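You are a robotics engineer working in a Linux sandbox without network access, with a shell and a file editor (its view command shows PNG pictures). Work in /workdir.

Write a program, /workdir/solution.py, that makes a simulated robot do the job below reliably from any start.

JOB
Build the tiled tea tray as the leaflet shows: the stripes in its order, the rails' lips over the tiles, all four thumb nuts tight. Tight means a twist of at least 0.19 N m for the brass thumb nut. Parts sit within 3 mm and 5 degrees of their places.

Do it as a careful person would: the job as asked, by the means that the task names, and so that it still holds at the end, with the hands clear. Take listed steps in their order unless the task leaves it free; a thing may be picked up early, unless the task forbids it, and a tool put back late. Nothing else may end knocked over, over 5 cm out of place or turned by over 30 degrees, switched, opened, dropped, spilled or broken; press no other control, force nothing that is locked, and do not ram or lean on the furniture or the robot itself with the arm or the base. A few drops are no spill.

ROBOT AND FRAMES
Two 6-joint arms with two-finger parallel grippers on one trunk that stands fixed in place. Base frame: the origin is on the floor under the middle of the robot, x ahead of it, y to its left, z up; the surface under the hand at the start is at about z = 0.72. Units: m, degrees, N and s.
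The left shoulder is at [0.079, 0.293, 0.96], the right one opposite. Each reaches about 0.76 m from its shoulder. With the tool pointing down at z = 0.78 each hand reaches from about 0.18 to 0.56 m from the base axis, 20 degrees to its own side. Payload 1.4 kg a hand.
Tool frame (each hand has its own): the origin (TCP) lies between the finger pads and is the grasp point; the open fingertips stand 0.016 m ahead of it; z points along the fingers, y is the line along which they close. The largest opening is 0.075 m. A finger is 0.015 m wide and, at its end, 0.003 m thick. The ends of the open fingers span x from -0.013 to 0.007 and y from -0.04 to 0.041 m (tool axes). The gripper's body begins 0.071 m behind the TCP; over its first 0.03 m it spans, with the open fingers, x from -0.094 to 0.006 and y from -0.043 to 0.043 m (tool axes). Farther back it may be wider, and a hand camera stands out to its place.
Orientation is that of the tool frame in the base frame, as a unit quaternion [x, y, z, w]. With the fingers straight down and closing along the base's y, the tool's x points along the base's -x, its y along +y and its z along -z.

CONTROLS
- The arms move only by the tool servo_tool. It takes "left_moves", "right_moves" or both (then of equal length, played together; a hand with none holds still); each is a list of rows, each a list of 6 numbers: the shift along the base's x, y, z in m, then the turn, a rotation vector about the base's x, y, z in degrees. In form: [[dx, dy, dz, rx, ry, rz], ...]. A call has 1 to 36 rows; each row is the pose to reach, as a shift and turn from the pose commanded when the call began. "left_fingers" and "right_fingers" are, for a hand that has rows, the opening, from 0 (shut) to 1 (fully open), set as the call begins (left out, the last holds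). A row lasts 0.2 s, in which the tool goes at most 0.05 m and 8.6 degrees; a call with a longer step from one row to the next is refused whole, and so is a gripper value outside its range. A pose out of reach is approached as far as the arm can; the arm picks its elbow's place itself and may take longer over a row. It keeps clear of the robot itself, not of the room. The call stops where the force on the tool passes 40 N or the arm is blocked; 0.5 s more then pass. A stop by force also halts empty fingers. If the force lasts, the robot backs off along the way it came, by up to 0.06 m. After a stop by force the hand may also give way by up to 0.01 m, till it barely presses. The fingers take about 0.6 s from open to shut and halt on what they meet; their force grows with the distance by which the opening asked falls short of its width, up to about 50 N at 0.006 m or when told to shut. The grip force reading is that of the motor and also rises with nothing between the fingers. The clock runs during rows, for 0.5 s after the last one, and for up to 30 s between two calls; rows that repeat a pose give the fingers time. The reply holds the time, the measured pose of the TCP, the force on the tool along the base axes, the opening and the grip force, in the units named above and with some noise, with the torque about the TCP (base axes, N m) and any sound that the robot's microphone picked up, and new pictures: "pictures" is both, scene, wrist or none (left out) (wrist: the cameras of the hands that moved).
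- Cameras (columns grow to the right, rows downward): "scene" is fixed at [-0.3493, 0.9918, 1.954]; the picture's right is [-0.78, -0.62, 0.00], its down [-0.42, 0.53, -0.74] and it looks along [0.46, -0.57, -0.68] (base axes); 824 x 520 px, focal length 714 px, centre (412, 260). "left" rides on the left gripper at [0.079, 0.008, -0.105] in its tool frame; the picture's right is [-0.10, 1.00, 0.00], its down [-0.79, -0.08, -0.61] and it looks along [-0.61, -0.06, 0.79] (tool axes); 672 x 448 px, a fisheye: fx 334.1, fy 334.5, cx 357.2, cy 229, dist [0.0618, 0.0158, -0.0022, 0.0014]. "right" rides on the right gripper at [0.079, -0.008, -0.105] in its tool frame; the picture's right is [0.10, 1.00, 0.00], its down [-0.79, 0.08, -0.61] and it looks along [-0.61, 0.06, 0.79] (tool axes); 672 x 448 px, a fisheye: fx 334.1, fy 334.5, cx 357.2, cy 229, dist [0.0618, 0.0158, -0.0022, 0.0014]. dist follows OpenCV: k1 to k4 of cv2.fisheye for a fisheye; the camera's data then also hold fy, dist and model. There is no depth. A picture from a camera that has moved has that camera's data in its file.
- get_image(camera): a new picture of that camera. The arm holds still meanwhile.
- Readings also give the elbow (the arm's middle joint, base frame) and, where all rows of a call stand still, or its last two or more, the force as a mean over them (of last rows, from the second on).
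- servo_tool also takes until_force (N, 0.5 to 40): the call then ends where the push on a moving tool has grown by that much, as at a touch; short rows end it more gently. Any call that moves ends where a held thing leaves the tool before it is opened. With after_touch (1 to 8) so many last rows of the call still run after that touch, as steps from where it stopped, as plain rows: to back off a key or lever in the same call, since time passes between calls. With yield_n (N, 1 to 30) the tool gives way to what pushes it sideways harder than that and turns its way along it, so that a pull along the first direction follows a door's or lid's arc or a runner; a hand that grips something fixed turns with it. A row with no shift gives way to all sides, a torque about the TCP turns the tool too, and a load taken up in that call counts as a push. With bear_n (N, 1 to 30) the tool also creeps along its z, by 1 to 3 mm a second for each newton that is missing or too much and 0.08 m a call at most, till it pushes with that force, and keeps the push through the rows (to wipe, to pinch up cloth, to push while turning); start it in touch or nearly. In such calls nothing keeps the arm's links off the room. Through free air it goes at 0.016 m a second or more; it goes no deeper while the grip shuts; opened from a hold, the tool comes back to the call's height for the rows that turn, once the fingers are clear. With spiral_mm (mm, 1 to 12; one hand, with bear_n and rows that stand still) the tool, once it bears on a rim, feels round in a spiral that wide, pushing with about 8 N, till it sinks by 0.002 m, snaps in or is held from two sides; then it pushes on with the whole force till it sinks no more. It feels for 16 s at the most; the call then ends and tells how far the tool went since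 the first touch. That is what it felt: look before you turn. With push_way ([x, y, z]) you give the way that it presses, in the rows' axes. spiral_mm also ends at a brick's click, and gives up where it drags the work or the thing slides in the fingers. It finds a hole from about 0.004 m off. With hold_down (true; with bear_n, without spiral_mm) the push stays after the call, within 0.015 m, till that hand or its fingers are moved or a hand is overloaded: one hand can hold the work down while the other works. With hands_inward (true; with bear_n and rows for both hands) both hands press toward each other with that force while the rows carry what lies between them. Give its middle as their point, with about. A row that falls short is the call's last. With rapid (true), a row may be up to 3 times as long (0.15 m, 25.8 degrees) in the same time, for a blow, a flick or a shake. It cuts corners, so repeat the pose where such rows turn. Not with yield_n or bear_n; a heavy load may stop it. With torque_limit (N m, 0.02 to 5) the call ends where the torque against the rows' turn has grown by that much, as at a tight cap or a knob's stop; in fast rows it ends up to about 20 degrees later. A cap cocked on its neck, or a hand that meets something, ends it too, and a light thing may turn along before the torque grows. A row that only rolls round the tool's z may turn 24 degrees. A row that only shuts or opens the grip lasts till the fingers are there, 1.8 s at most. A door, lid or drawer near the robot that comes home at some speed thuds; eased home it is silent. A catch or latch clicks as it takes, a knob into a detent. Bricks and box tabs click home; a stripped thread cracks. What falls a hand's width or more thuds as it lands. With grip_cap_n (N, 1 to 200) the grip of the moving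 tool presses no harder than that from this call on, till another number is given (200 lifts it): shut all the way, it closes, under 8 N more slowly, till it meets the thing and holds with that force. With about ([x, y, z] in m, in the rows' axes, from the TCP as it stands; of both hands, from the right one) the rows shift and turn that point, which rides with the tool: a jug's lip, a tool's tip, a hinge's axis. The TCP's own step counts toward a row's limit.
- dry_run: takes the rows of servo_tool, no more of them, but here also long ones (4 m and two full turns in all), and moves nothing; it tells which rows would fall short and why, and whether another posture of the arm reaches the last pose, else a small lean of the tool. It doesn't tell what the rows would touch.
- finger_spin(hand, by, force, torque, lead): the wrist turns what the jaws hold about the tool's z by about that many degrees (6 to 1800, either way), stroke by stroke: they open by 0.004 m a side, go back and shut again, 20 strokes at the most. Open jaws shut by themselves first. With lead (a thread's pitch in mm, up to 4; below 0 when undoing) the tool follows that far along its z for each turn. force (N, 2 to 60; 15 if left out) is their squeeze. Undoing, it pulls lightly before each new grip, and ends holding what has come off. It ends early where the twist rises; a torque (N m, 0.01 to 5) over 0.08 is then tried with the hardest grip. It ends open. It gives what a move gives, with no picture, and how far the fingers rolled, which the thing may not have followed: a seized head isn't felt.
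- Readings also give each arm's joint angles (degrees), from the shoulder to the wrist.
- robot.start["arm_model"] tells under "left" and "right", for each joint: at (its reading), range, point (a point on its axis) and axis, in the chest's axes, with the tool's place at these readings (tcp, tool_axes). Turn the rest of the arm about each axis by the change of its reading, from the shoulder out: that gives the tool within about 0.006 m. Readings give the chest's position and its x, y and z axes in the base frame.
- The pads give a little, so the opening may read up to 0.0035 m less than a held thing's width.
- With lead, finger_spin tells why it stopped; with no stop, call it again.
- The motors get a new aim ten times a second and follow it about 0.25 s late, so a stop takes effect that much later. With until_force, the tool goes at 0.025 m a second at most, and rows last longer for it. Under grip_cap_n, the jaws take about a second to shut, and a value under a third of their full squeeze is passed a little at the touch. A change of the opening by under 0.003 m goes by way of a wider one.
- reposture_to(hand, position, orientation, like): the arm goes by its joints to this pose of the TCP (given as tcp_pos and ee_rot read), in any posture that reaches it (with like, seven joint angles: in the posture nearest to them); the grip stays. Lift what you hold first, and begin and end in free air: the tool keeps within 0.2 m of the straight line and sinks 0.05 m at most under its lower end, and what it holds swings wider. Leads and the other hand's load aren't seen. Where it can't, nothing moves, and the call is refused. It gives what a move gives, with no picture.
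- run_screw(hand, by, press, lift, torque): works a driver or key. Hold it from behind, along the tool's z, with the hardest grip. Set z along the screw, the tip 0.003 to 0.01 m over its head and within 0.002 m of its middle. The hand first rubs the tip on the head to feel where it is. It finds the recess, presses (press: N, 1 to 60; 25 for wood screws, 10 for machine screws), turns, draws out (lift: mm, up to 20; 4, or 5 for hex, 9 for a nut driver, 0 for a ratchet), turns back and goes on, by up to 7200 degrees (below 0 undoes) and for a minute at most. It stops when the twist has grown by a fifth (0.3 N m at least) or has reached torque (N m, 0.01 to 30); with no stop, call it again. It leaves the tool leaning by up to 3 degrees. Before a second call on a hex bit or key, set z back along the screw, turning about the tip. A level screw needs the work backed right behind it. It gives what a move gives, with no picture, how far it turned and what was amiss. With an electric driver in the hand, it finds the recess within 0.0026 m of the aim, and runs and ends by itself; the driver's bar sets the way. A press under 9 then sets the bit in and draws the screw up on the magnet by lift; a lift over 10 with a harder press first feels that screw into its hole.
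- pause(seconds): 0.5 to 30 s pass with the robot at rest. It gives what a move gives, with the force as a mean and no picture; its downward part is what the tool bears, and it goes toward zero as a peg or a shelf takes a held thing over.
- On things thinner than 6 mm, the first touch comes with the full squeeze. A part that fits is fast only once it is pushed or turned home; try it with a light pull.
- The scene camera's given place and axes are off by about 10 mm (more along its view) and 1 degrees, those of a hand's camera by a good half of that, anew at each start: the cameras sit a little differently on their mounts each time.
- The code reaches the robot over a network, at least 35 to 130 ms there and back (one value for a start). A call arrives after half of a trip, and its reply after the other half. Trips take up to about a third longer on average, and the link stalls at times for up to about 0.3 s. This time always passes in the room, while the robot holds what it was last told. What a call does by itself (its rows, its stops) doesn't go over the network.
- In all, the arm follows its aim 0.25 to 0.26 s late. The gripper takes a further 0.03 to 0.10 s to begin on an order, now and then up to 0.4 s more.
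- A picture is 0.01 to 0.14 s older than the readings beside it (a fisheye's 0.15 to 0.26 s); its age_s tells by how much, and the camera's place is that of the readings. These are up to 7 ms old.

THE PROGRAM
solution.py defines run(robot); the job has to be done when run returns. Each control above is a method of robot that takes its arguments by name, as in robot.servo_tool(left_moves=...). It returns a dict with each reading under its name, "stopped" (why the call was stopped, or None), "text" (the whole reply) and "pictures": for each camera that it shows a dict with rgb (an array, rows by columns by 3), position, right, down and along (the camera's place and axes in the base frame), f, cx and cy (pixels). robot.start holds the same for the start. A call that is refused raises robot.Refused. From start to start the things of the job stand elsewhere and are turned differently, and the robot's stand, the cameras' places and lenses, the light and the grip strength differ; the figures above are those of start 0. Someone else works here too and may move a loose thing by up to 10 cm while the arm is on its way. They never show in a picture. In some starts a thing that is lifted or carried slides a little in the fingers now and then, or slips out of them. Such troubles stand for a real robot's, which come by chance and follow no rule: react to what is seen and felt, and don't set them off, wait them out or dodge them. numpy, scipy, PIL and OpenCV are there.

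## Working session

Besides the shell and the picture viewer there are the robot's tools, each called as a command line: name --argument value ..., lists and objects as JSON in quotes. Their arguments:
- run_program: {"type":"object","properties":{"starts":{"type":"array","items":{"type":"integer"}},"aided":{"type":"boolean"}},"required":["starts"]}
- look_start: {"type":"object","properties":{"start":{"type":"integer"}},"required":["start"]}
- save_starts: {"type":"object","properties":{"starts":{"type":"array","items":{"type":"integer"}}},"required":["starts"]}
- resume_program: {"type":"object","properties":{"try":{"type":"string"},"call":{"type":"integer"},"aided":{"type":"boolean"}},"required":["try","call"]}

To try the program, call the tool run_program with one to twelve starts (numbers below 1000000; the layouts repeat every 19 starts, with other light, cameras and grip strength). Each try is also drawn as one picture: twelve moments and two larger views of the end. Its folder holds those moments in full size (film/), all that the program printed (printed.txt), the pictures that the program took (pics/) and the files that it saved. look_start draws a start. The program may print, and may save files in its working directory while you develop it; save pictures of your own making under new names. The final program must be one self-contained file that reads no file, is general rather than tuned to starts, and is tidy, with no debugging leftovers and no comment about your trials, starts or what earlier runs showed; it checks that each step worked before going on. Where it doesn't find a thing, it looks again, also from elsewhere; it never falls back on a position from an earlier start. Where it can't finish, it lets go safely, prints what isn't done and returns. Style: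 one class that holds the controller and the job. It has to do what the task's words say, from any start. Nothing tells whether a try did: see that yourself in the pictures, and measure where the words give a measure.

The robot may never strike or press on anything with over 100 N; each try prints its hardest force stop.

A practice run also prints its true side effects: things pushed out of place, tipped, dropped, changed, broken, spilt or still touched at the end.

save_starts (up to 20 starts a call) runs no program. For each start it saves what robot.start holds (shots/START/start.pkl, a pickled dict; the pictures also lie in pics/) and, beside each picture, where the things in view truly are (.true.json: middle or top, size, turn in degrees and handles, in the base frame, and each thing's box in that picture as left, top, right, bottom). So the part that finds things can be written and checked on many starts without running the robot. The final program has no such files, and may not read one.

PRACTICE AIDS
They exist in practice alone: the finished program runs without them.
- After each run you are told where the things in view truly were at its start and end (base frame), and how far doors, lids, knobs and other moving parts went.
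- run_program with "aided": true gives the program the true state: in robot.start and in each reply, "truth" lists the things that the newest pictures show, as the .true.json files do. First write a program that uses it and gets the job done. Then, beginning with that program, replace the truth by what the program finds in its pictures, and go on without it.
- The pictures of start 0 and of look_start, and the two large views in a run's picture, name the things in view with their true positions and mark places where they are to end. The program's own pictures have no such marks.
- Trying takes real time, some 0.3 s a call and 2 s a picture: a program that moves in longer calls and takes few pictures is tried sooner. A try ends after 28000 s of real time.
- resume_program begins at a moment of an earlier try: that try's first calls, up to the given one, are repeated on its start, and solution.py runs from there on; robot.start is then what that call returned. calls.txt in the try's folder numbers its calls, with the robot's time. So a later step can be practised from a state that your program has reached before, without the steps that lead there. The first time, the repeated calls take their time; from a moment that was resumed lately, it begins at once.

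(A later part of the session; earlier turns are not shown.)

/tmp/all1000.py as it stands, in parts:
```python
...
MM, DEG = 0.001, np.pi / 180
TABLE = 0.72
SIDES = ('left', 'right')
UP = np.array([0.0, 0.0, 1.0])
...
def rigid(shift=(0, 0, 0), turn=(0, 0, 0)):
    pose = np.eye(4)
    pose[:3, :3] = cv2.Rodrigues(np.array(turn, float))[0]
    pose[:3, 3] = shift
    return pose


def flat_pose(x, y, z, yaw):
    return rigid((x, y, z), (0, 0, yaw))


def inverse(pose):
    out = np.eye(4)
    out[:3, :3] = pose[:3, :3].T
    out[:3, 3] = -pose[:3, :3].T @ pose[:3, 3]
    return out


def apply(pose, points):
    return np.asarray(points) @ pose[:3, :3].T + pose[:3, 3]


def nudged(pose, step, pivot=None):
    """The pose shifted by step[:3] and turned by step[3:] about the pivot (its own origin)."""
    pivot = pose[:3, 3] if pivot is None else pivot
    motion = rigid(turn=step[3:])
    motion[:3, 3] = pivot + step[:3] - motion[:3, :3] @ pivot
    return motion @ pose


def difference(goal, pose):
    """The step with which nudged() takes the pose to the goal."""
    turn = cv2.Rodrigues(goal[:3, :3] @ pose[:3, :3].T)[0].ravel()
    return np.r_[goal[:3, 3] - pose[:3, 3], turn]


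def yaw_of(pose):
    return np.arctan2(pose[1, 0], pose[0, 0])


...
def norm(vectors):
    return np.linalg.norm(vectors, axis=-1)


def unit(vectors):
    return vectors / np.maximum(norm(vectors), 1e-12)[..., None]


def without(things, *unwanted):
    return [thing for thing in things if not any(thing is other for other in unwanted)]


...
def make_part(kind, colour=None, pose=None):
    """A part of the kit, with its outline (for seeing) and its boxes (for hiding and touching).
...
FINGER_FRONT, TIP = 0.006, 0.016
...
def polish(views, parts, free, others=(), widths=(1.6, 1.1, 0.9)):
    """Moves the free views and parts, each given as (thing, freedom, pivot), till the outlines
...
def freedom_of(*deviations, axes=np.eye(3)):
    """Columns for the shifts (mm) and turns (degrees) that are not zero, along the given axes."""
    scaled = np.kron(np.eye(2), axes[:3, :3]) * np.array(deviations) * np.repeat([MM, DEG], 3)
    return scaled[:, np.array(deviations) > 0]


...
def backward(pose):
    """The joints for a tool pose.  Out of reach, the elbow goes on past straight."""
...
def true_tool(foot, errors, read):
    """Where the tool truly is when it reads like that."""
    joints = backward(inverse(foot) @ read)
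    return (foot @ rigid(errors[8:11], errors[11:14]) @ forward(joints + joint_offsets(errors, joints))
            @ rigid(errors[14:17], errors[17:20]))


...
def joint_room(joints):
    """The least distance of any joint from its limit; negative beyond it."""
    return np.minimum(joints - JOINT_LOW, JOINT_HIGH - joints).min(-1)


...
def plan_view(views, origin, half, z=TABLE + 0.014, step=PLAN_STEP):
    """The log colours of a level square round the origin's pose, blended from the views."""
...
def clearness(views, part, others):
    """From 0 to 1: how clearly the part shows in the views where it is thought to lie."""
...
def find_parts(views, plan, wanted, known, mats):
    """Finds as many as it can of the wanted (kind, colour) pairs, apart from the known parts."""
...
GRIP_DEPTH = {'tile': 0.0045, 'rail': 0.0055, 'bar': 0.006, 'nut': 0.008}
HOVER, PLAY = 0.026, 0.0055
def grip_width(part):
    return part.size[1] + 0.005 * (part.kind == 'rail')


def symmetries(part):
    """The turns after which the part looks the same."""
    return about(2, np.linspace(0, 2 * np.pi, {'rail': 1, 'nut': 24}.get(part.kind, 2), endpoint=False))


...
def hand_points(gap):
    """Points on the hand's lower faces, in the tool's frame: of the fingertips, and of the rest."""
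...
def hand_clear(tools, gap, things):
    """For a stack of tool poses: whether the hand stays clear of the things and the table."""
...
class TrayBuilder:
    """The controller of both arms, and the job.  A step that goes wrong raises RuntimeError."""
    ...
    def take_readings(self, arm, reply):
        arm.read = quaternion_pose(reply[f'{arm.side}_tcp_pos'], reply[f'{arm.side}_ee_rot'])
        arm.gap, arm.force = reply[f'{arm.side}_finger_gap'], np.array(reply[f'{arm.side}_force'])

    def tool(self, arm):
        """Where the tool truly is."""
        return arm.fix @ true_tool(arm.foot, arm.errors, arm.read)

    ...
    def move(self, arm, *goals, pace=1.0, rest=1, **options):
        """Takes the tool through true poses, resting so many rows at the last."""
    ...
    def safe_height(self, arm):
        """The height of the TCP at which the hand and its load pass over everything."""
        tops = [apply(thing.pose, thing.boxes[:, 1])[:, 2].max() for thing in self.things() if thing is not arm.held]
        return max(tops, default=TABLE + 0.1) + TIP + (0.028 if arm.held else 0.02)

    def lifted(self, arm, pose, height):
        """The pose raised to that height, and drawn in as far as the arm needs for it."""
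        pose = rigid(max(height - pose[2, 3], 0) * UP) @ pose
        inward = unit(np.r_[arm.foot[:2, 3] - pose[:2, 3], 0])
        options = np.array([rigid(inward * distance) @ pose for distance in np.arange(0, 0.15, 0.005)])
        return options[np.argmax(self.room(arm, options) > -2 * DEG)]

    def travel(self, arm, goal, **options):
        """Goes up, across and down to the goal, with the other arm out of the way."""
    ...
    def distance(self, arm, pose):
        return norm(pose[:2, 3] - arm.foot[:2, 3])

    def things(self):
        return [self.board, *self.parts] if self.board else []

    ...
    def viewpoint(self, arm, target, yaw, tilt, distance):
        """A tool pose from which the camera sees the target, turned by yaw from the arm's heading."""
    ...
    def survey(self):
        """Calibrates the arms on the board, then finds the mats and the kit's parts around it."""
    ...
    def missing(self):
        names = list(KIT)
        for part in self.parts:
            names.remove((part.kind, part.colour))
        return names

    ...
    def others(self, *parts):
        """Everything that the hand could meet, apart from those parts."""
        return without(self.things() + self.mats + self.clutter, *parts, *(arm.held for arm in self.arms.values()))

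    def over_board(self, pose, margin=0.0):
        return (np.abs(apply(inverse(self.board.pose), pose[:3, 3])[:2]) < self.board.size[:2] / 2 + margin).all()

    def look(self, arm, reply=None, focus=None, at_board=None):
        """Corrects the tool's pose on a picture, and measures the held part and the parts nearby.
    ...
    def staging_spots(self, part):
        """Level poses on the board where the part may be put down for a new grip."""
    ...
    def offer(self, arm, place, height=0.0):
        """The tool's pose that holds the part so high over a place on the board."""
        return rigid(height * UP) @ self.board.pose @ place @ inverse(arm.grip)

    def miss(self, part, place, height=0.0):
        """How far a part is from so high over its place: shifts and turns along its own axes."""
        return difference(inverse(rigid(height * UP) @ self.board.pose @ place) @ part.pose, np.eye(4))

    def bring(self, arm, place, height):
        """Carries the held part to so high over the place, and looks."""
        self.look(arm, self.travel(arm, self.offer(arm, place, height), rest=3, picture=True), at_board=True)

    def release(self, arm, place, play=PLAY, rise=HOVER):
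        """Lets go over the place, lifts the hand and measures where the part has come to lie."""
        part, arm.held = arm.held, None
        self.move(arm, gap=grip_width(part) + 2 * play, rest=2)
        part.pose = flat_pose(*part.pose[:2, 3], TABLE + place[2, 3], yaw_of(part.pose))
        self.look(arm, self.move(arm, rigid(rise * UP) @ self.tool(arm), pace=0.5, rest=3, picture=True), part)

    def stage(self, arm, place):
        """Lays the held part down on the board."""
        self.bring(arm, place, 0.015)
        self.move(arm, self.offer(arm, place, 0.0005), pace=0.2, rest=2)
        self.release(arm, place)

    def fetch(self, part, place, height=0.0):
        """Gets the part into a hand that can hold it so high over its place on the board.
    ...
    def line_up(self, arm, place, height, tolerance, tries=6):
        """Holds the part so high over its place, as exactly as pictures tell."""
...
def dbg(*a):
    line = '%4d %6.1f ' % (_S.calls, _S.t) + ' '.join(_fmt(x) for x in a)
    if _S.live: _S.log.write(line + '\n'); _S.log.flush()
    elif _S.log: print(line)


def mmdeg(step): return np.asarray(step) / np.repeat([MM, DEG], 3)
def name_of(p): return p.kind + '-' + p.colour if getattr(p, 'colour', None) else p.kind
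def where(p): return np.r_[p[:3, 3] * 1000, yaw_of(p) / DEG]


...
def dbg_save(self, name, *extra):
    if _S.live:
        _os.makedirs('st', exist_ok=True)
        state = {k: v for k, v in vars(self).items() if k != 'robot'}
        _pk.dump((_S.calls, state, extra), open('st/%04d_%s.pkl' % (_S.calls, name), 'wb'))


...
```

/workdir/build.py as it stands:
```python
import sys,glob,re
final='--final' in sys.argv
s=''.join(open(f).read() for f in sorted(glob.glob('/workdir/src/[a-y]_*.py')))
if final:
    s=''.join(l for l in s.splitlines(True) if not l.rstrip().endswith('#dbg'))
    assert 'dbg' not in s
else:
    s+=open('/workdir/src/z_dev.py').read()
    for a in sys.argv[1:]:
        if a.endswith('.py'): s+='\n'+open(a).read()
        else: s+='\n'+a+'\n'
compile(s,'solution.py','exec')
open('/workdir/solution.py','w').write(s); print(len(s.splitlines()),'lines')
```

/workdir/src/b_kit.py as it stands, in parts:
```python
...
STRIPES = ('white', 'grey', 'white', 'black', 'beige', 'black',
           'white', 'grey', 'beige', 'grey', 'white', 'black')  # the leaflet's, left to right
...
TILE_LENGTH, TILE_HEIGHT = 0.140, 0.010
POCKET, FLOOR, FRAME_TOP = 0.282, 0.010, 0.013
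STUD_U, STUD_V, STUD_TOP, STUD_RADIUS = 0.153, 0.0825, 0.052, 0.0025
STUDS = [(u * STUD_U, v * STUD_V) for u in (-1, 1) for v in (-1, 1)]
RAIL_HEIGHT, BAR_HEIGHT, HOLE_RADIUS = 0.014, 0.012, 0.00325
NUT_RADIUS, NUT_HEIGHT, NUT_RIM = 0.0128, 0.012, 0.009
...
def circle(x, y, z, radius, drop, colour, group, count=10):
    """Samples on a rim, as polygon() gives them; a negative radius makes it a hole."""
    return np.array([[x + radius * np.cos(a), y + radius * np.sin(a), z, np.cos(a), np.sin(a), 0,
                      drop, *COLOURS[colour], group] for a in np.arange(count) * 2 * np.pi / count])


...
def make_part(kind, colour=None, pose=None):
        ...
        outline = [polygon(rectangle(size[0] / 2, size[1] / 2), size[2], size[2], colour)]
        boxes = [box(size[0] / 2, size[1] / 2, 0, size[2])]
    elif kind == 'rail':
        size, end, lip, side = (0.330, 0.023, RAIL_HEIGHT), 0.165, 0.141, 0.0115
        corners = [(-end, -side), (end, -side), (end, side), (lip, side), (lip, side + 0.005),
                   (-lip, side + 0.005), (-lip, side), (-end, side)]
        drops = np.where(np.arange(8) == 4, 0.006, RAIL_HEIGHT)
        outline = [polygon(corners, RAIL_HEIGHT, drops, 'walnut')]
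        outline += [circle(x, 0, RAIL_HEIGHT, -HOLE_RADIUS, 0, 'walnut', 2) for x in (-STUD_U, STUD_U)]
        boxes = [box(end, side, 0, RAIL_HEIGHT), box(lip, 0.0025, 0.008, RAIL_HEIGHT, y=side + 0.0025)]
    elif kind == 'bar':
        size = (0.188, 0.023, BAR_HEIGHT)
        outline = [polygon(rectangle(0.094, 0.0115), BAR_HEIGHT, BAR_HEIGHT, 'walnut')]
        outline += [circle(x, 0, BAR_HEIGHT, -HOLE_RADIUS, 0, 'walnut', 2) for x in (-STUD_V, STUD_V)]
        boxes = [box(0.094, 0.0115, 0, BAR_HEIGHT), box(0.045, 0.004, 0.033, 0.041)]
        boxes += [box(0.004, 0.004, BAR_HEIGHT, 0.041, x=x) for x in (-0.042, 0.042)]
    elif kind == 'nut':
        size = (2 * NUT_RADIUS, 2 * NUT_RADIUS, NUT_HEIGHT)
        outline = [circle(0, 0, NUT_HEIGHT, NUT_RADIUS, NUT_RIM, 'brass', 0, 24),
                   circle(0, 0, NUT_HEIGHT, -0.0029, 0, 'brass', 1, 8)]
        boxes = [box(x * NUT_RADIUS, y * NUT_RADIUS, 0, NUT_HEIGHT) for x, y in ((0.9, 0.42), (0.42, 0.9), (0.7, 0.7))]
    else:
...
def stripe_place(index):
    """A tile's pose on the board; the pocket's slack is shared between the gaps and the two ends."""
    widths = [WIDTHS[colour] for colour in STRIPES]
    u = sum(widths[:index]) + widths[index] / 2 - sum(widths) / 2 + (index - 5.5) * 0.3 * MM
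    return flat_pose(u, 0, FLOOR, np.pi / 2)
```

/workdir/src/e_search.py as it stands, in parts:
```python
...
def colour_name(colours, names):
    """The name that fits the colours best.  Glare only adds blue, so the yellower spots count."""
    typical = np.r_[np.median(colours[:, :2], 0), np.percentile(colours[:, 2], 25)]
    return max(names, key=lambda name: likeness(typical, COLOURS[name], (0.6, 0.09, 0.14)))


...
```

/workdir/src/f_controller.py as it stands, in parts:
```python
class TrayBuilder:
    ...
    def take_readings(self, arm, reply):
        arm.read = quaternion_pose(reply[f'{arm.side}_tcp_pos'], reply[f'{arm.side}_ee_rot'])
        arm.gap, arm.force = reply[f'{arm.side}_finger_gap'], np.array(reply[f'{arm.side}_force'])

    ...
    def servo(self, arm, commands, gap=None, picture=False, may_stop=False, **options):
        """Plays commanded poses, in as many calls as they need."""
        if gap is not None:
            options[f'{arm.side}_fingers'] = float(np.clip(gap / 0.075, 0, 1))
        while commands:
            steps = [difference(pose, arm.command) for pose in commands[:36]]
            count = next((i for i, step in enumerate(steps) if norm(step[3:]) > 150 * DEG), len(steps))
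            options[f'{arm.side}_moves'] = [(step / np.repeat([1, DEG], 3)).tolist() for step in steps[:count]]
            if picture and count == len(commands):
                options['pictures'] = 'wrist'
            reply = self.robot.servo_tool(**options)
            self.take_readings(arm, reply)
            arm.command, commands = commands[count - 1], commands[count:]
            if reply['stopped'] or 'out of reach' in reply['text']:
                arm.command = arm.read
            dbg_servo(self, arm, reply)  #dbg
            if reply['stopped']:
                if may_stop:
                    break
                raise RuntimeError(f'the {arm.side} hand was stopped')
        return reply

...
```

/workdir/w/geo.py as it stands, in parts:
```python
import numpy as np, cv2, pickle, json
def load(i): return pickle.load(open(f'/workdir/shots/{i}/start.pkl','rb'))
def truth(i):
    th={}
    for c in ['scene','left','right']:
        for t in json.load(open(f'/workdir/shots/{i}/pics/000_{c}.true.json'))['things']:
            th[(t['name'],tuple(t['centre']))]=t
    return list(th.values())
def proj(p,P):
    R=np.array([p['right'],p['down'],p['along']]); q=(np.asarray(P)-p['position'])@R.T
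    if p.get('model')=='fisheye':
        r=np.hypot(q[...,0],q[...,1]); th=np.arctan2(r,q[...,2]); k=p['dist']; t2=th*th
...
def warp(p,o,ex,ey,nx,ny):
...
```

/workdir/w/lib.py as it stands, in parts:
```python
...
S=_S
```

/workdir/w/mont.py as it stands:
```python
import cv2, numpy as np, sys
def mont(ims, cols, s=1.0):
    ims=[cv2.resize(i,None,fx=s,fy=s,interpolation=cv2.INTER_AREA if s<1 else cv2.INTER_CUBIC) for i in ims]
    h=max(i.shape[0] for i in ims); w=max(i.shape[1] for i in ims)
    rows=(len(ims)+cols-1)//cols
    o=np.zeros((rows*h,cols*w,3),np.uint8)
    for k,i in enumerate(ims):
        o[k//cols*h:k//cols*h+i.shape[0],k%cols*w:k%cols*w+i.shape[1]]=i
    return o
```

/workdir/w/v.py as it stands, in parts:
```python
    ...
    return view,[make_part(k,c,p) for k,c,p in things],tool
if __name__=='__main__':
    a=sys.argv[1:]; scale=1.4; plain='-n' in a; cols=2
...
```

View /workdir/w/a.png

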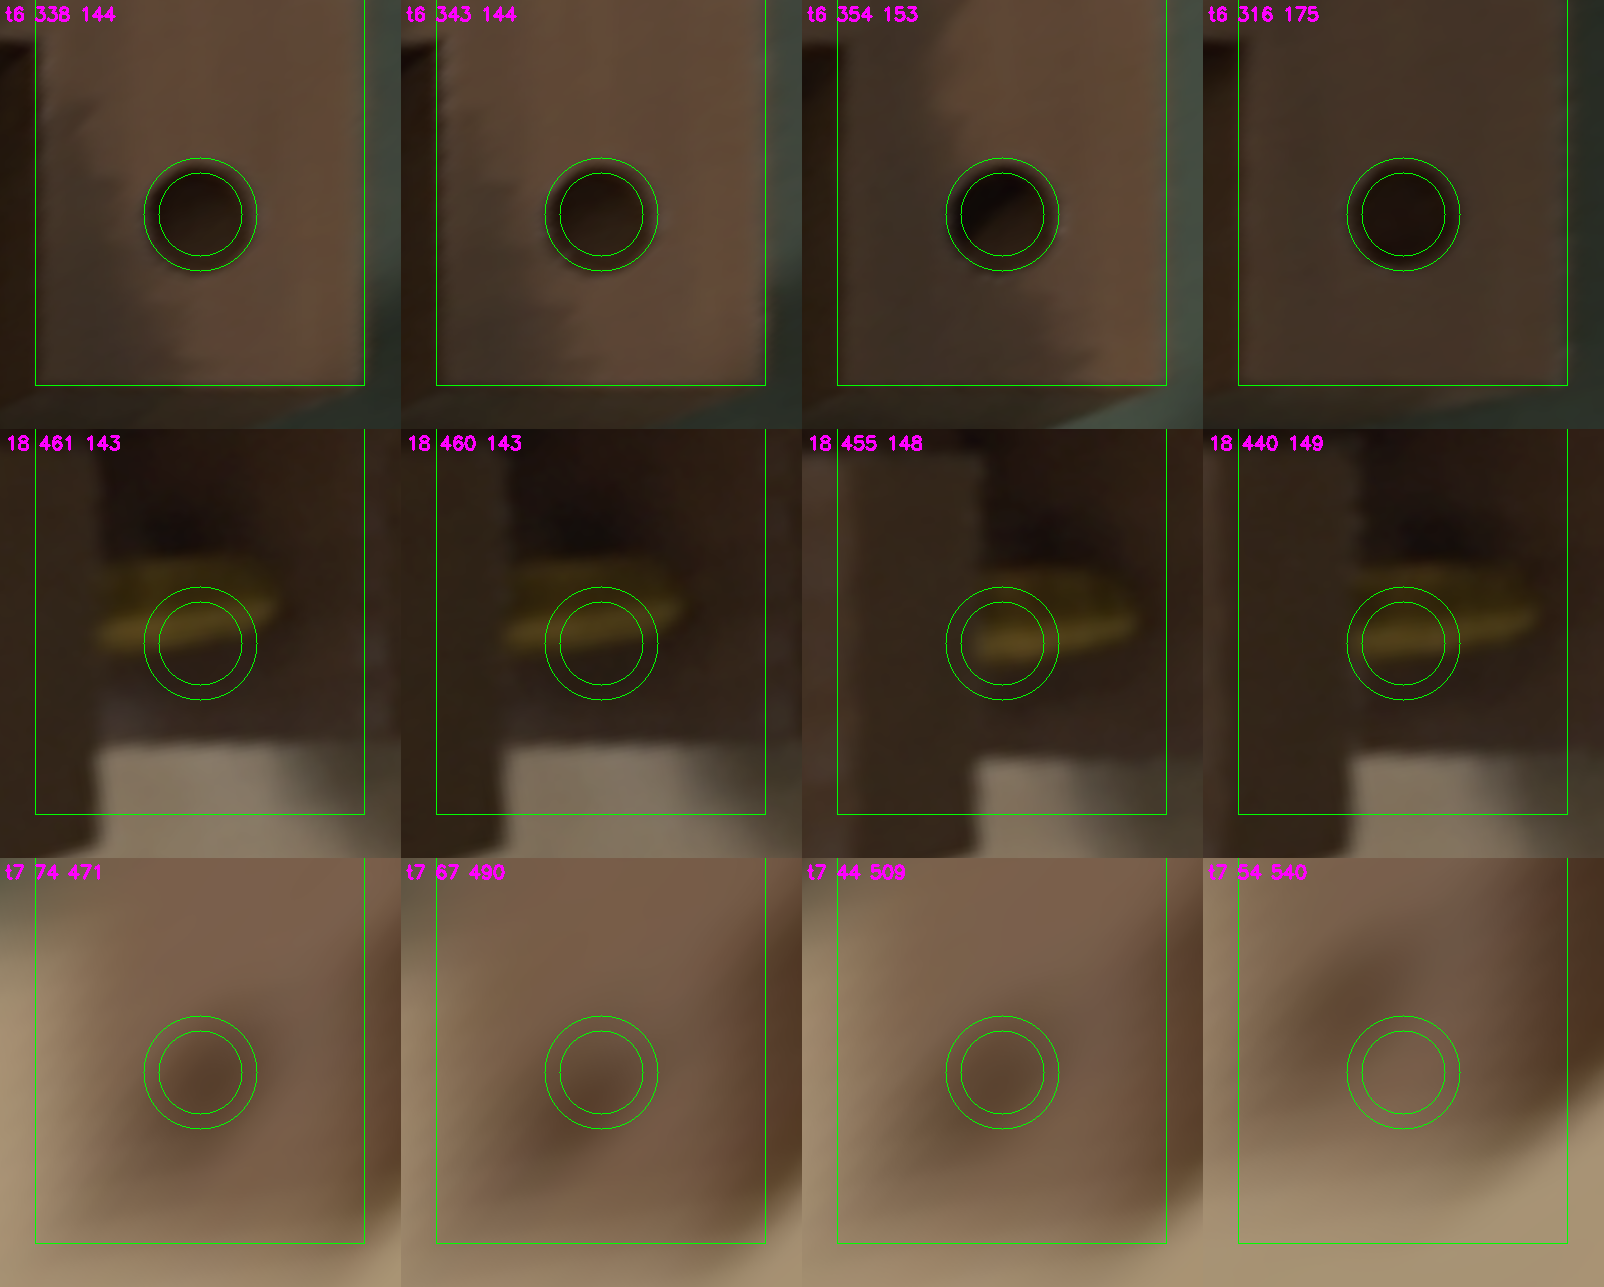

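```bash
cd /workdir; python - <<'E'
import re
p='src/b_kit.py'; s=open(p).read()
s=s.replace("RAIL_HEIGHT, BAR_HEIGHT, HOLE_RADIUS = 0.014, 0.012, 0.00325","RAIL_HEIGHT, BAR_HEIGHT = 0.014, 0.012")
s=s.replace("circle(x, 0, RAIL_HEIGHT, -HOLE_RADIUS,","circle(x, 0, RAIL_HEIGHT, -0.00355,").replace("circle(x, 0, BAR_HEIGHT, -HOLE_RADIUS,","circle(x, 0, BAR_HEIGHT, -0.0039,")
open(p,'w').write(s)
E
cat > src/h_job.py <<'E'

    # ------------------------------------------------------------ finding lost parts

    def nearest_arm(self, pose):
        return min(self.workers, key=lambda arm: self.distance(arm, pose))

    def scan(self, place, yaws=(-30, 30), distance=0.25):
        """Takes pictures of a place and finds the missing parts in them."""
        arm, views = self.nearest_arm(rigid(place)), []
        for yaw in yaws:
            goal = self.viewpoint(arm, np.r_[place[:2], TABLE], yaw * DEG, 12 * DEG, distance)
            if goal is not None:
                reply = self.travel(arm, goal, gap=0, rest=3, picture=True)
                views.append(self.look(arm, reply, at_board=self.over_board(rigid(place), 0.03)))
        if views and self.missing():
            plan = plan_view(views, rigid(place), (0.24, 0.24))
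            self.parts += find_parts(views, plan, self.missing(), self.things(), self.mats)
        dbg('scan', place * 1000, 'missing', self.missing())  #dbg
        return views

    def search(self, name, near=None):
        """Looks for a missing part: where it was last, then all over the table."""
        way = -1 if name[0] == 'tile' else 1
        places = [] if near is None else [near]
        places += list(apply(self.board.pose, [(side * u, v, 0) for side in (way, -way) for u, v in (
            (0.27, 0.22), (0.08, 0.2), (0.3, 0.04), (0.42, 0.1), (0.42, -0.06), (0.1, -0.05))]))
        for place in places:
            self.scan(place)
            if name not in self.missing():
                return
        raise RuntimeError(f'a {name[0]} is not to be found')

    def put_aside(self, arm):
        """Lays the held part on the board, where the arm gets at most easily."""
        part = arm.held
        spots = [spot @ turn for spot in self.staging_spots(part) for turn in symmetries(part)]
        tools = np.array(spots).reshape(-1, 4, 4) @ inverse(arm.grip)
        room = np.where(hand_clear(tools, grip_width(part) + 2 * PLAY, self.others()), self.room(arm, tools), -1)
        if not (room > 0).any():
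            raise RuntimeError(f'there is no room to put the {part.kind} down')
        self.stage(arm, inverse(self.board.pose) @ spots[room.argmax()])

    def recover(self):
        """After a mishap: lifts and empties the hands, and finds again what fell or was not in its place."""
        for arm in self.workers:
            if arm.held and arm.gap < grip_width(arm.held) - 0.006:
                self.lost, arm.held = arm.held, None
            if not arm.parked:
                self.move(arm, self.lifted(arm, self.tool(arm), self.safe_height(arm)), pace=0.3)
            if arm.held:
                self.put_aside(arm)
        if self.lost:
            part, self.lost = self.lost, None
            self.parts = without(self.parts, part)
            self.search((part.kind, part.colour), part.pose[:3, 3])

    # ------------------------------------------------------------ the job

    def choose(self, kind, colour=None):
        """The loose part of that kind that lies highest, or else nearest to an arm."""
        for _ in range(2):
            parts = [part for part in self.parts if (part.kind, part.colour) == (kind, colour) and not part.fitted]
            if parts:
                return min(parts, key=lambda part: self.distance(self.nearest_arm(part.pose), part.pose)
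                           - (part.pose[2, 3] > TABLE + FLOOR - MM))
            self.search((kind, colour))

    def lay_tile(self, index):
        """Lets the tile down beside its neighbour, slides it to its place and drops it the last bit,
        since no finger fits between two tiles."""
        tile = self.choose('tile', STRIPES[index])
        arm, place = self.fetch(tile, stripe_place(index), GRIP_DEPTH['tile'] + 0.002)
        aside = rigid((0.002 * (index > 0), 0, 0)) @ place
        self.bring(arm, aside, 0.02)
        drop = TILE_HEIGHT - apply(inverse(arm.grip), hand_points(arm.gap)[0])[:, 2].min() + 0.002
        self.look(arm, self.move(arm, self.offer(arm, aside, drop), pace=0.3, rest=3, picture=True), at_board=True)
        if not self.line_up(arm, place, drop, 0.6 * MM):
            dbg('NOT LINED UP')  #dbg
        self.release(arm, place, 0.003)
        dbg('TILE', index, 'drop', drop / MM, 'merit', tile.merit, mmdeg(self.miss(tile, place)))  #dbg
        tile.fitted, tile.play, tile.place = True, 0.8, place

    def inspect(self, parts):
        """Measures parts on the board from several sides, their heights and tilts too."""
        views = []
        for u, yaw in ((-0.07, -35), (-0.07, 35), (0.07, 35), (0.07, -35)):
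            target = self.board.pose @ rigid((u, 0, 0))
            arm = self.nearest_arm(target)
            goal = self.viewpoint(arm, target[:3, 3], yaw * DEG, 10 * DEG, 0.22)
            if goal is not None:
                views.append(self.look(arm, self.travel(arm, goal, gap=0, rest=3, picture=True), at_board=True))
        free = [(view, freedom_of(1, 1, 1, 0.3, 0.3, 0.3), self.board.pose[:3, 3]) for view in views]
        free += [(part, freedom_of(1.5, 1, 1, 1, 1, 0.5, axes=part.pose), part.pose[:3, 3].copy()) for part in parts]
        near = [thing for thing in self.things() if self.over_board(thing.pose)]
        polish(views, near, free, widths=(3, 2, 1.3, 1))
        for part in parts:
            part.merit = clearness(views, part, without(near, part))
            dbg('INSPECT', name_of(part), part.merit, mmdeg(self.miss(part, part.place)))  #dbg
        dbg_save(self, 'inspect', views)  #dbg

    def check_tiles(self):
        tiles = [part for part in self.parts if part.kind == 'tile' and part.fitted]
        self.inspect(tiles)
        for tile in tiles:
            tile.pose, tile.play = flat_pose(*tile.pose[:2, 3], TABLE + FLOOR, yaw_of(tile.pose)), 0.15

    def end_heights(self, part, place):
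        """How high the part's two holes are over their seats."""
        holes = np.array([(way * (part.size[0] / 2 - 0.012), 0, 0) for way in (-1, 1)])
        return (apply(part.pose, holes) - apply(self.board.pose @ place, holes))[:, 2]

    def thread(self, kind, place):
        """Lowers a rail or a bar over its two studs."""
        part = self.choose(kind)
        arm, place = self.fetch(part, place)
        top = STUD_TOP - place[2, 3]
        self.bring(arm, place, top + 0.01)
        dbg_save(self, 'over_' + kind, place)  #dbg
        for along, across in ((0, 0), (0, 0), (0, 1.5), (0, -1.5), (1.5, 0), (-1.5, 0)):
            aim = place @ rigid((along * MM, across * MM, 0))
            self.line_up(arm, aim, top + 0.003, 0.6 * MM)
            for depth in (0.002, 0.006):
                reply = self.move(arm, self.offer(arm, aim, top - depth), pace=0.06, rest=3, picture=True)
                self.look(arm, reply, at_board=True)
                heights = self.end_heights(part, place) - top + depth
                dbg('THREAD', depth / MM, mmdeg(self.miss(part, place, top - depth)), 'ends', heights / MM)  #dbg
            if heights.max() < 0.003:
                break
            reply = self.move(arm, self.offer(arm, aim, top + 0.005), pace=0.1, rest=3, picture=True)
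            self.look(arm, reply, at_board=True)
        else:
            raise RuntimeError(f'the {kind} does not go over its studs')
        for height in (top / 2 - 0.002, 0.003):
            self.look(arm, self.move(arm, self.offer(arm, place, height), pace=0.1, rest=3, picture=True), at_board=True)
            dbg('THREAD down', mmdeg(self.miss(part, place, height)))  #dbg
        self.move(arm, self.offer(arm, place, 0.0005), pace=0.1, rest=2)
        self.release(arm, place, rise=0.04)
        dbg('THREAD end', part.merit, mmdeg(self.miss(part, place)))  #dbg
        part.fitted, part.play, part.place = True, 0.4, place

    def screw(self, place):
        """Sets a nut on its stud and turns it tight."""
        nut, top = self.choose('nut'), STUD_TOP - place[2, 3]
        arm, place = self.fetch(nut, place)
        self.bring(arm, place, top + 0.01)
        dbg_save(self, 'over_nut', place)  #dbg
        self.line_up(arm, place, top + 0.002, 0.5 * MM)
        for depth in (0.002, 0.004):
            reply = self.move(arm, self.offer(arm, place, top - depth), pace=0.05, rest=3, picture=True)
            self.look(arm, reply, at_board=True)
            dbg('NUT set', depth / MM, mmdeg(self.miss(nut, place, top)))  #dbg
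        dbg_save(self, 'on_nut', place)  #dbg
        arm.held = None
        for _ in range(4):
            reply = self.robot.finger_spin(hand=arm.side, by=1080, force=15, torque=0.3, lead=1.0)
            self.take_readings(arm, reply)
            arm.command = arm.read
            dbg('SPIN', reply['text'].replace('\n', '; '))  #dbg
            self.look(arm, focus=nut, at_board=True)
            dbg('NUT', nut.merit, mmdeg(self.miss(nut, place)))  #dbg
            if 'twist' in reply['text'] and 'rose' in reply['text']:
                break
        self.look(arm, self.move(arm, rigid(0.03 * UP) @ self.tool(arm), rest=3, picture=True), nut)
        nut.fitted, nut.place = True, place

    def steps(self):
        steps = [(self.lay_tile, index) for index in range(len(STRIPES))] + [(self.check_tiles,)]
        steps += [(self.thread, 'rail', flat_pose(0, v * STUD_V, FRAME_TOP, np.pi * (v > 0))) for v in (-1, 1)]
        steps += [(self.thread, 'bar', flat_pose(u * STUD_U, 0, FRAME_TOP + RAIL_HEIGHT, np.pi / 2)) for u in (-1, 1)]
        return steps + [(self.screw, flat_pose(u, v, FRAME_TOP + RAIL_HEIGHT + BAR_HEIGHT, 0)) for u, v in STUDS]

    def build(self):
        self.survey()
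        self.carry_on(range(21))

    def carry_on(self, indices):
        for index in indices:
            step, *arguments = self.steps()[index]
            dbg_save(self, 'step%d' % index)  #dbg
            for attempt in range(4):
                try:
                    step(*arguments)
                    break
                except RuntimeError as error:
                    dbg('TROUBLE', index, error)  #dbg
                    if attempt == 3:
                        raise
                    self.recover()
E
python w/s5.py 19 20 24 31 34 36 2>&1 | tail -30; cat w/s5.py
```

```text
                  ~~~~~~~~~~^^^^^^^^^^^^^^^^^^^^^^^^^^^^^^^^^^^^^^^^^^^^^^^^^^^^^^^
  File "/tmp/all1000.py", line 935, in find_parts
    found += filter(None, [fit_guess(views, name, x, y, yaw, known, mats)])
                           ~~~~~~~~~^^^^^^^^^^^^^^^^^^^^^^^^^^^^^^^^^^^^^
  File "/tmp/all1000.py", line 918, in fit_guess
    colour = colour_name(top_colours(views, part, known), own + ['mat', 'walnut', 'beige'])
  File "/tmp/all1000.py", line 819, in colour_name
    typical = np.r_[np.median(colours[:, :2], 0), np.percentile(colours[:, 2], 25)]
                                                  ~~~~~~~~~~~~~^^^^^^^^^^^^^^^^^^^
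    return _quantile_unchecked(
        a, q, axis, out, overwrite_input, method, keepdims, weights)
    return _ureduce(a,
                    func=_quantile_ureduce_func,
    ...<5 lines>...
                    overwrite_input=overwrite_input,
                    method=method)
    r = func(a, **kwargs)
    result = _quantile(arr,
                       quantiles=q,
    ...<2 lines>...
                       out=out,
                       weights=wgt)
    slices_having_nans = np.isnan(arr[-1, ...])
                                  ~~~^^^^^^^^^
IndexError: index -1 is out of bounds for axis 0 with size 0
from lib import *
ims=[]; out={}
for a in sys.argv[1:]:
    s=int(a.split('start')[-1]) if 'start' in a else int(a)
    b,(sight,shots)=state(states(a if 'start' in a else '005_start%d'%s,'shots')[0])
    for arm in b.arms.values(): arm.errors=np.r_[arm.errors,0,0][:22]
    b.board=make_part('board',pose=b.board.pose); b.clutter=[]
    t0=time.time(); o=b.board.pose@rigid((0,.11,0))
    views,plan=b.take_stock(sight,shots); parts=b.parts; out[s]=b
    T=[tpose(t) for t in truth(s%19)]; tb=[t for t in T if t.kind=='board'][0]
    M=b.board.pose@inverse(tb.pose); back=o@rigid((0,-.11,0))@inverse(b.board.pose)
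    print('==',s,len(parts),b.missing(),'time %.1f'%(time.time()-t0),mmdeg(difference(tb.pose,b.board.pose)))
    im=cv2.resize(plan_rgb(plan),None,fx=1.4,fy=1.4)
    inv=inverse(o)@back
    def px(P): q=apply(inv,P); return np.c_[(q[:,0]+.64)/.002+.5,(.31-q[:,1])/.002-.5]*1.4
    for p in parts:
        t=min(T,key=lambda t:norm((M@t.pose)[:3,3]-p.pose[:3,3])); d=mmdeg(difference(M@t.pose,p.pose))
        ok=name_of(t)==name_of(p) and norm(d[:2])<5
        if not ok and p.kind not in('nut','bar') or p.merit<.55 or p.pose[2,2]<.999 or ok and abs(d[2])>1: print('  ',name_of(p),'%.2f'%p.merit,d[:3] if ok else where(p.pose),'tilt %.1f'%(np.arccos(p.pose[2,2])/DEG))
        cv2.polylines(im,[px(apply(p.pose,np.c_[rectangle(*p.size[:2]/2),np.zeros(4)])).round().astype(np.int32)],True,(0,255,0) if ok else (255,0,255),1)
    for m in b.mats+b.clutter:
      for lo,hi in m.boxes: cv2.polylines(im,[px(apply(m.pose,np.array([(lo[0],lo[1],0),(hi[0],lo[1],0),(hi[0],hi[1],0),(lo[0],hi[1],0)]))).round().astype(np.int32)],True,(255,255,0),1)
    ims.append(im)
    pickle.dump(vars(b),open('w/world%d.pkl'%(s%19),'wb'))
cv2.imwrite('w/a.png',mont(ims,2))
```

```bash
cd /workdir; python - <<'E'
p='src/e_search.py'; s=open(p).read()
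s=s.replace('''    """The name that fits the colours best.  Glare only adds blue, so the yellower spots count."""
''','''    """The name that fits the colours best.  Glare only adds blue, so the yellower spots count."""
    if not len(colours):
        return None
''')
open(p,'w').write(s)
E
cat > w/mock.py <<'E'
"kinematic stand-in: checks control flow and planning only.  python w/mock.py world.pkl [first step]"
from lib import *
import lib
G=vars(lib)
class Mock:
    class Refused(Exception): pass
    def __init__(s,b): s.b=b; s.cmd={k:a.command for k,a in b.arms.items()}; s.gap={k:a.gap for k,a in b.arms.items()}; s.t=0; s.n=0; s.pics=0
    def reply(s,text='',pic=None):
        r=dict(stopped=None,text=text,t=s.t,pictures={})
        for k,P in s.cmd.items():
            v=cv2.Rodrigues(P[:3,:3])[0].ravel(); a=norm(v)
            r[k+'_tcp_pos']=P[:3,3]; r[k+'_ee_rot']=np.r_[unit(v)*np.sin(a/2),np.cos(a/2)]; r[k+'_finger_gap']=s.gap[k]; r[k+'_force']=[0,0,0]; r[k+'_moment']=[0,0,0]; r[k+'_finger_force']=0
            if pic: r['pictures'][k]=dict(rgb=np.full((448,672,3),128,np.uint8),f=334.,fy=334.,cx=336,cy=224,dist=[.06,.015,0,0])
        s.n+=1; s.pics+=bool(pic); S.calls=s.n; S.t=s.t
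        return r
    def servo_tool(s,**k):
        for side in SIDES:
            rows=k.get(side+'_moves')
            if rows is None: continue
            assert 0<len(rows)<=36
            P0=prev=s.cmd[side]
            for row in rows:
                P=nudged(P0,np.array(row)*np.repeat([1,DEG],3)); d=difference(P,prev); prev=P
                if norm(d[:3])>.05 or norm(d[3:])>8.6*DEG: raise s.Refused('step %s'%mmdeg(d))
                arm=s.b.arms[side]
                if joint_room(backward(inverse(arm.foot)@P))<-8.1*DEG: print('OOR row')
            s.cmd[side]=P; s.t+=.2*len(rows)+.6
            if side+'_fingers' in k:
                g=k[side+'_fingers']*.075; tool=true_tool(arm.foot,arm.errors,P); tip=apply(arm.fix@tool,(0,0,TIP-.002))
                for p in s.b.parts:
                    q=apply(inverse(p.pose),tip)
                    if abs(q[0])<p.size[0]/2 and abs(q[1])<.006 and 0<q[2]<p.size[2] and s.gap[side]>grip_width(p)-.002: g=max(g,grip_width(p)-.0007)
                s.gap[side]=g
        return s.reply(pic=k.get('pictures'))
    def finger_spin(s,**k): return s.reply('the twist rose')
def fit_loose(views,part,*a,**k): return .8
def polish(views,parts,free,*a,**k): return np.eye(sum(f.shape[1] for _,f,_ in free))
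G.update(clearness=lambda *a:.8,fit_loose=fit_loose,polish=polish,shift_to_edges=lambda *a,**k:None,measure=lambda *a:None,dbg_look=lambda *a:None,dbg_servo=lambda *a:None,mask_hand=lambda *a:None,mask_part=lambda *a:None)
def world(path):
    st=pickle.load(open(path,'rb')); st=st[1] if isinstance(st,tuple) else st
    b=TrayBuilder.__new__(TrayBuilder); vars(b).update(st); b.lost=None
    for i,p in enumerate(b.parts):
        b.parts[i]=make_part(p.kind,p.colour,p.pose); b.parts[i].fitted=p.fitted
    b.board=make_part('board',pose=b.board.pose); b.robot=Mock(b); return b
if __name__=='__main__':
    S.log=True
    b=world(sys.argv[1]); t=time.time()
    try: b.carry_on(eval(sys.argv[2]) if len(sys.argv)>2 else range(21))
    finally: print('calls',b.robot.n,'pics',b.robot.pics,'sim',b.robot.t,'cpu',time.time()-t)
E
python w/mock.py runs/008_start6/st/0026_step0.pkl 2>&1 | grep -v "line_up\|gripped\|INSPECT\|NUT \|SPIN\|THREAD [0-9d]" | cut -c1-170 | tail -60
```

```text
   0    0.0 PLAN tile-white [351.0 364.7 727.4 -0.6] left cost 0.06 off -20.00 rot [0.0 0.0 0.0] spot None
   8   15.0 TILE 0 drop 6.49 merit 0.80 [0.0 -0.0 0.0 0.0 0.0 0.0]
   8   15.0 PLAN tile-grey [350.0 277.0 727.5 -0.6] left cost 0.05 off -20.00 rot [0.0 0.0 0.0] spot None
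  17   30.6 TILE 1 drop 6.49 merit 0.80 [0.1 0.1 0.0 0.0 0.0 0.0]
  17   30.6 PLAN tile-white [349.0 203.5 727.5 -0.6] left cost 0.08 off -20.00 rot [0.0 0.0 0.0] spot None
  26   45.6 TILE 2 drop 6.49 merit 0.80 [0.1 0.1 0.0 0.0 0.0 0.0]
  26   45.6 PLAN tile-black [351.6 405.1 726.8 -0.5] left cost 0.12 off -20.00 rot [0.0 0.0 0.0] spot None
  35   63.0 TILE 3 drop 6.49 merit 0.80 [0.1 0.0 0.0 0.0 0.0 0.0]
  35   63.0 PLAN tile-beige [350.5 317.2 727.4 -0.6] left cost 0.09 off -20.00 rot [0.0 0.0 0.0] spot None
  44   79.8 TILE 4 drop 6.49 merit 0.80 [0.1 0.0 0.0 0.0 0.0 0.0]
  44   79.8 PLAN tile-black [507.4 322.6 727.9 -0.8] left cost 0.10 off -20.00 rot [0.0 0.0 0.0] spot None
  53   96.6 TILE 5 drop 6.48 merit 0.80 [0.1 0.0 0.0 0.0 0.0 0.0]
  53   96.6 PLAN tile-white [505.8 235.0 728.2 -0.6] left cost 0.11 off -20.00 rot [0.0 0.0 0.0] spot None
  62  113.0 TILE 6 drop 6.48 merit 0.80 [0.1 0.0 0.0 0.0 0.0 0.0]
  62  113.0 PLAN tile-grey [505.1 194.6 728.2 -0.5] left cost 0.13 off -20.00 rot [0.0 0.0 0.0] spot None
  71  129.2 TILE 7 drop 6.48 merit 0.80 [0.1 0.0 0.0 0.0 0.0 0.0]
  71  129.2 PLAN tile-beige [506.3 282.3 728.2 -0.5] left cost 0.20 off -30.00 rot [0.0 0.0 0.0] spot None
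  80  146.4 TILE 8 drop 6.48 merit 0.80 [0.1 0.0 0.0 0.0 0.0 0.0]
  80  146.4 PLAN tile-grey [508.1 403.2 727.9 -0.8] left cost 0.34 off -22.23 rot [0.0 -8.0 0.0] spot None
  89  165.0 TILE 9 drop 6.90 merit 0.80 [0.1 0.0 0.0 0.0 0.0 0.0]
  89  165.0 PLAN tile-white [507.6 362.9 728.0 -0.7] left cost 0.61 off -42.23 rot [0.0 -8.0 0.0] spot None
  98  183.4 TILE 10 drop 6.90 merit 0.80 [0.1 -0.0 0.0 0.0 0.0 0.0]
  98  183.4 PLAN tile-black [562.7 100.0 720.2 48.3] left cost 2.04 off -26.51 rot [0.0 -24.0 0.0] spot None
 107  199.6 TILE 11 drop 7.69 merit 0.80 [0.1 -0.0 0.0 0.0 0.0 0.0]
 112  220.8 PLAN rail [441.0 -297.8 728.1 -0.8] right cost 0.08 off -80.00 rot [0.0 0.0 0.0] spot [384.6 -15.9 740.0 14.3]
 120  235.6 PLAN rail [384.7 -15.8 740.0 14.3] left cost 0.43 off -80.00 rot [0.0 0.0 0.0] spot None
 134  266.0 THREAD end 0.80 [0.0 0.0 0.0 0.0 0.0 0.0]
 134  266.0 PLAN rail [441.7 -239.8 728.2 -0.8] right cost 0.29 off -80.00 rot [0.0 0.0 0.0] spot None
 148  295.6 THREAD end 0.80 [0.0 -0.1 0.0 0.0 0.0 0.0]
 148  295.6 PLAN bar [510.5 -360.9 732.0 -0.8] right cost 0.89 off -34.41 rot [0.0 -16.0 0.0] spot None
 161  320.4 THREAD end 0.80 [0.0 0.1 0.0 0.0 0.0 0.0]
 161  320.4 PLAN bar [509.7 -422.9 732.0 -0.8] right cost 0.06 off -20.00 rot [0.0 0.0 0.0] spot None
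 174  344.4 THREAD end 0.80 [0.1 0.0 0.0 0.0 0.0 0.0]
 174  344.4 PLAN nut [369.9 -421.4 729.5 0.0] right cost 0.54 off 0.00 rot [0.0 0.0 0.0] spot None
 186  365.4 PLAN nut [252.1 -140.6 721.8 -0.0] left cost 0.06 off 0.00 rot [0.0 0.0 0.0] spot None
 199  393.2 PLAN nut [315.4 -483.5 721.0 0.0] right cost 0.01 off 0.00 rot [0.0 0.0 0.0] spot None
 211  414.2 PLAN nut [374.0 -526.9 721.5 -0.0] right cost 0.00 off 0.00 rot [0.0 0.0 0.0] spot None
calls 222 pics 126 sim 432.8 cpu 20.278671979904175
```

```bash
cd /workdir; cat > w/x4.py <<'E'
def MAIN(b):
    start = int(_os.getcwd().split('start')[-1])
    b.survey()
    if start % 19 in (2, 4, 7, 9, 13, 14):
        return b.carry_on(range(15))
    steps = b.steps()
    steps[13] = (b.thread, 'rail', flat_pose(0, -STUD_V, FRAME_TOP, np.pi))
    b.steps = lambda: steps
    global dbg_save
    save = dbg_save
    def dbg_save(self, *a):
        st = vars(self).pop('steps'); save(self, *a); self.steps = st
    for k in (13, 14, 15, 16, 17, 19):
        try: b.carry_on([k])
        except RuntimeError as e:
            dbg('GAVE UP', k, e)
            if k < 17: return
E
sed -i 's/        for _ in range(4):\n            reply = self.robot.finger_spin//' src/h_job.py
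python - <<'E'
p='/workdir/src/h_job.py'; s=open(p).read()
s=s.replace('''        for _ in range(4):
            reply = self.robot.finger_spin(hand=arm.side, by=1080, force=15, torque=0.3, lead=1.0)''','''        for _ in range(5):
            reply = self.robot.finger_spin(hand=arm.side, by=1440, force=15, torque=0.28, lead=0.8)''')
s=s.replace('''            if 'twist' in reply['text'] and 'rose' in reply['text']:
                break
''','''            if _ and 'N m' in reply['text'].split('\\n')[0] and 'no stop' not in reply['text']:
                dbg('maybe tight')
''')
open(p,'w').write(s)
E
python build.py w/x4.py
```

```text
1882 lines
```

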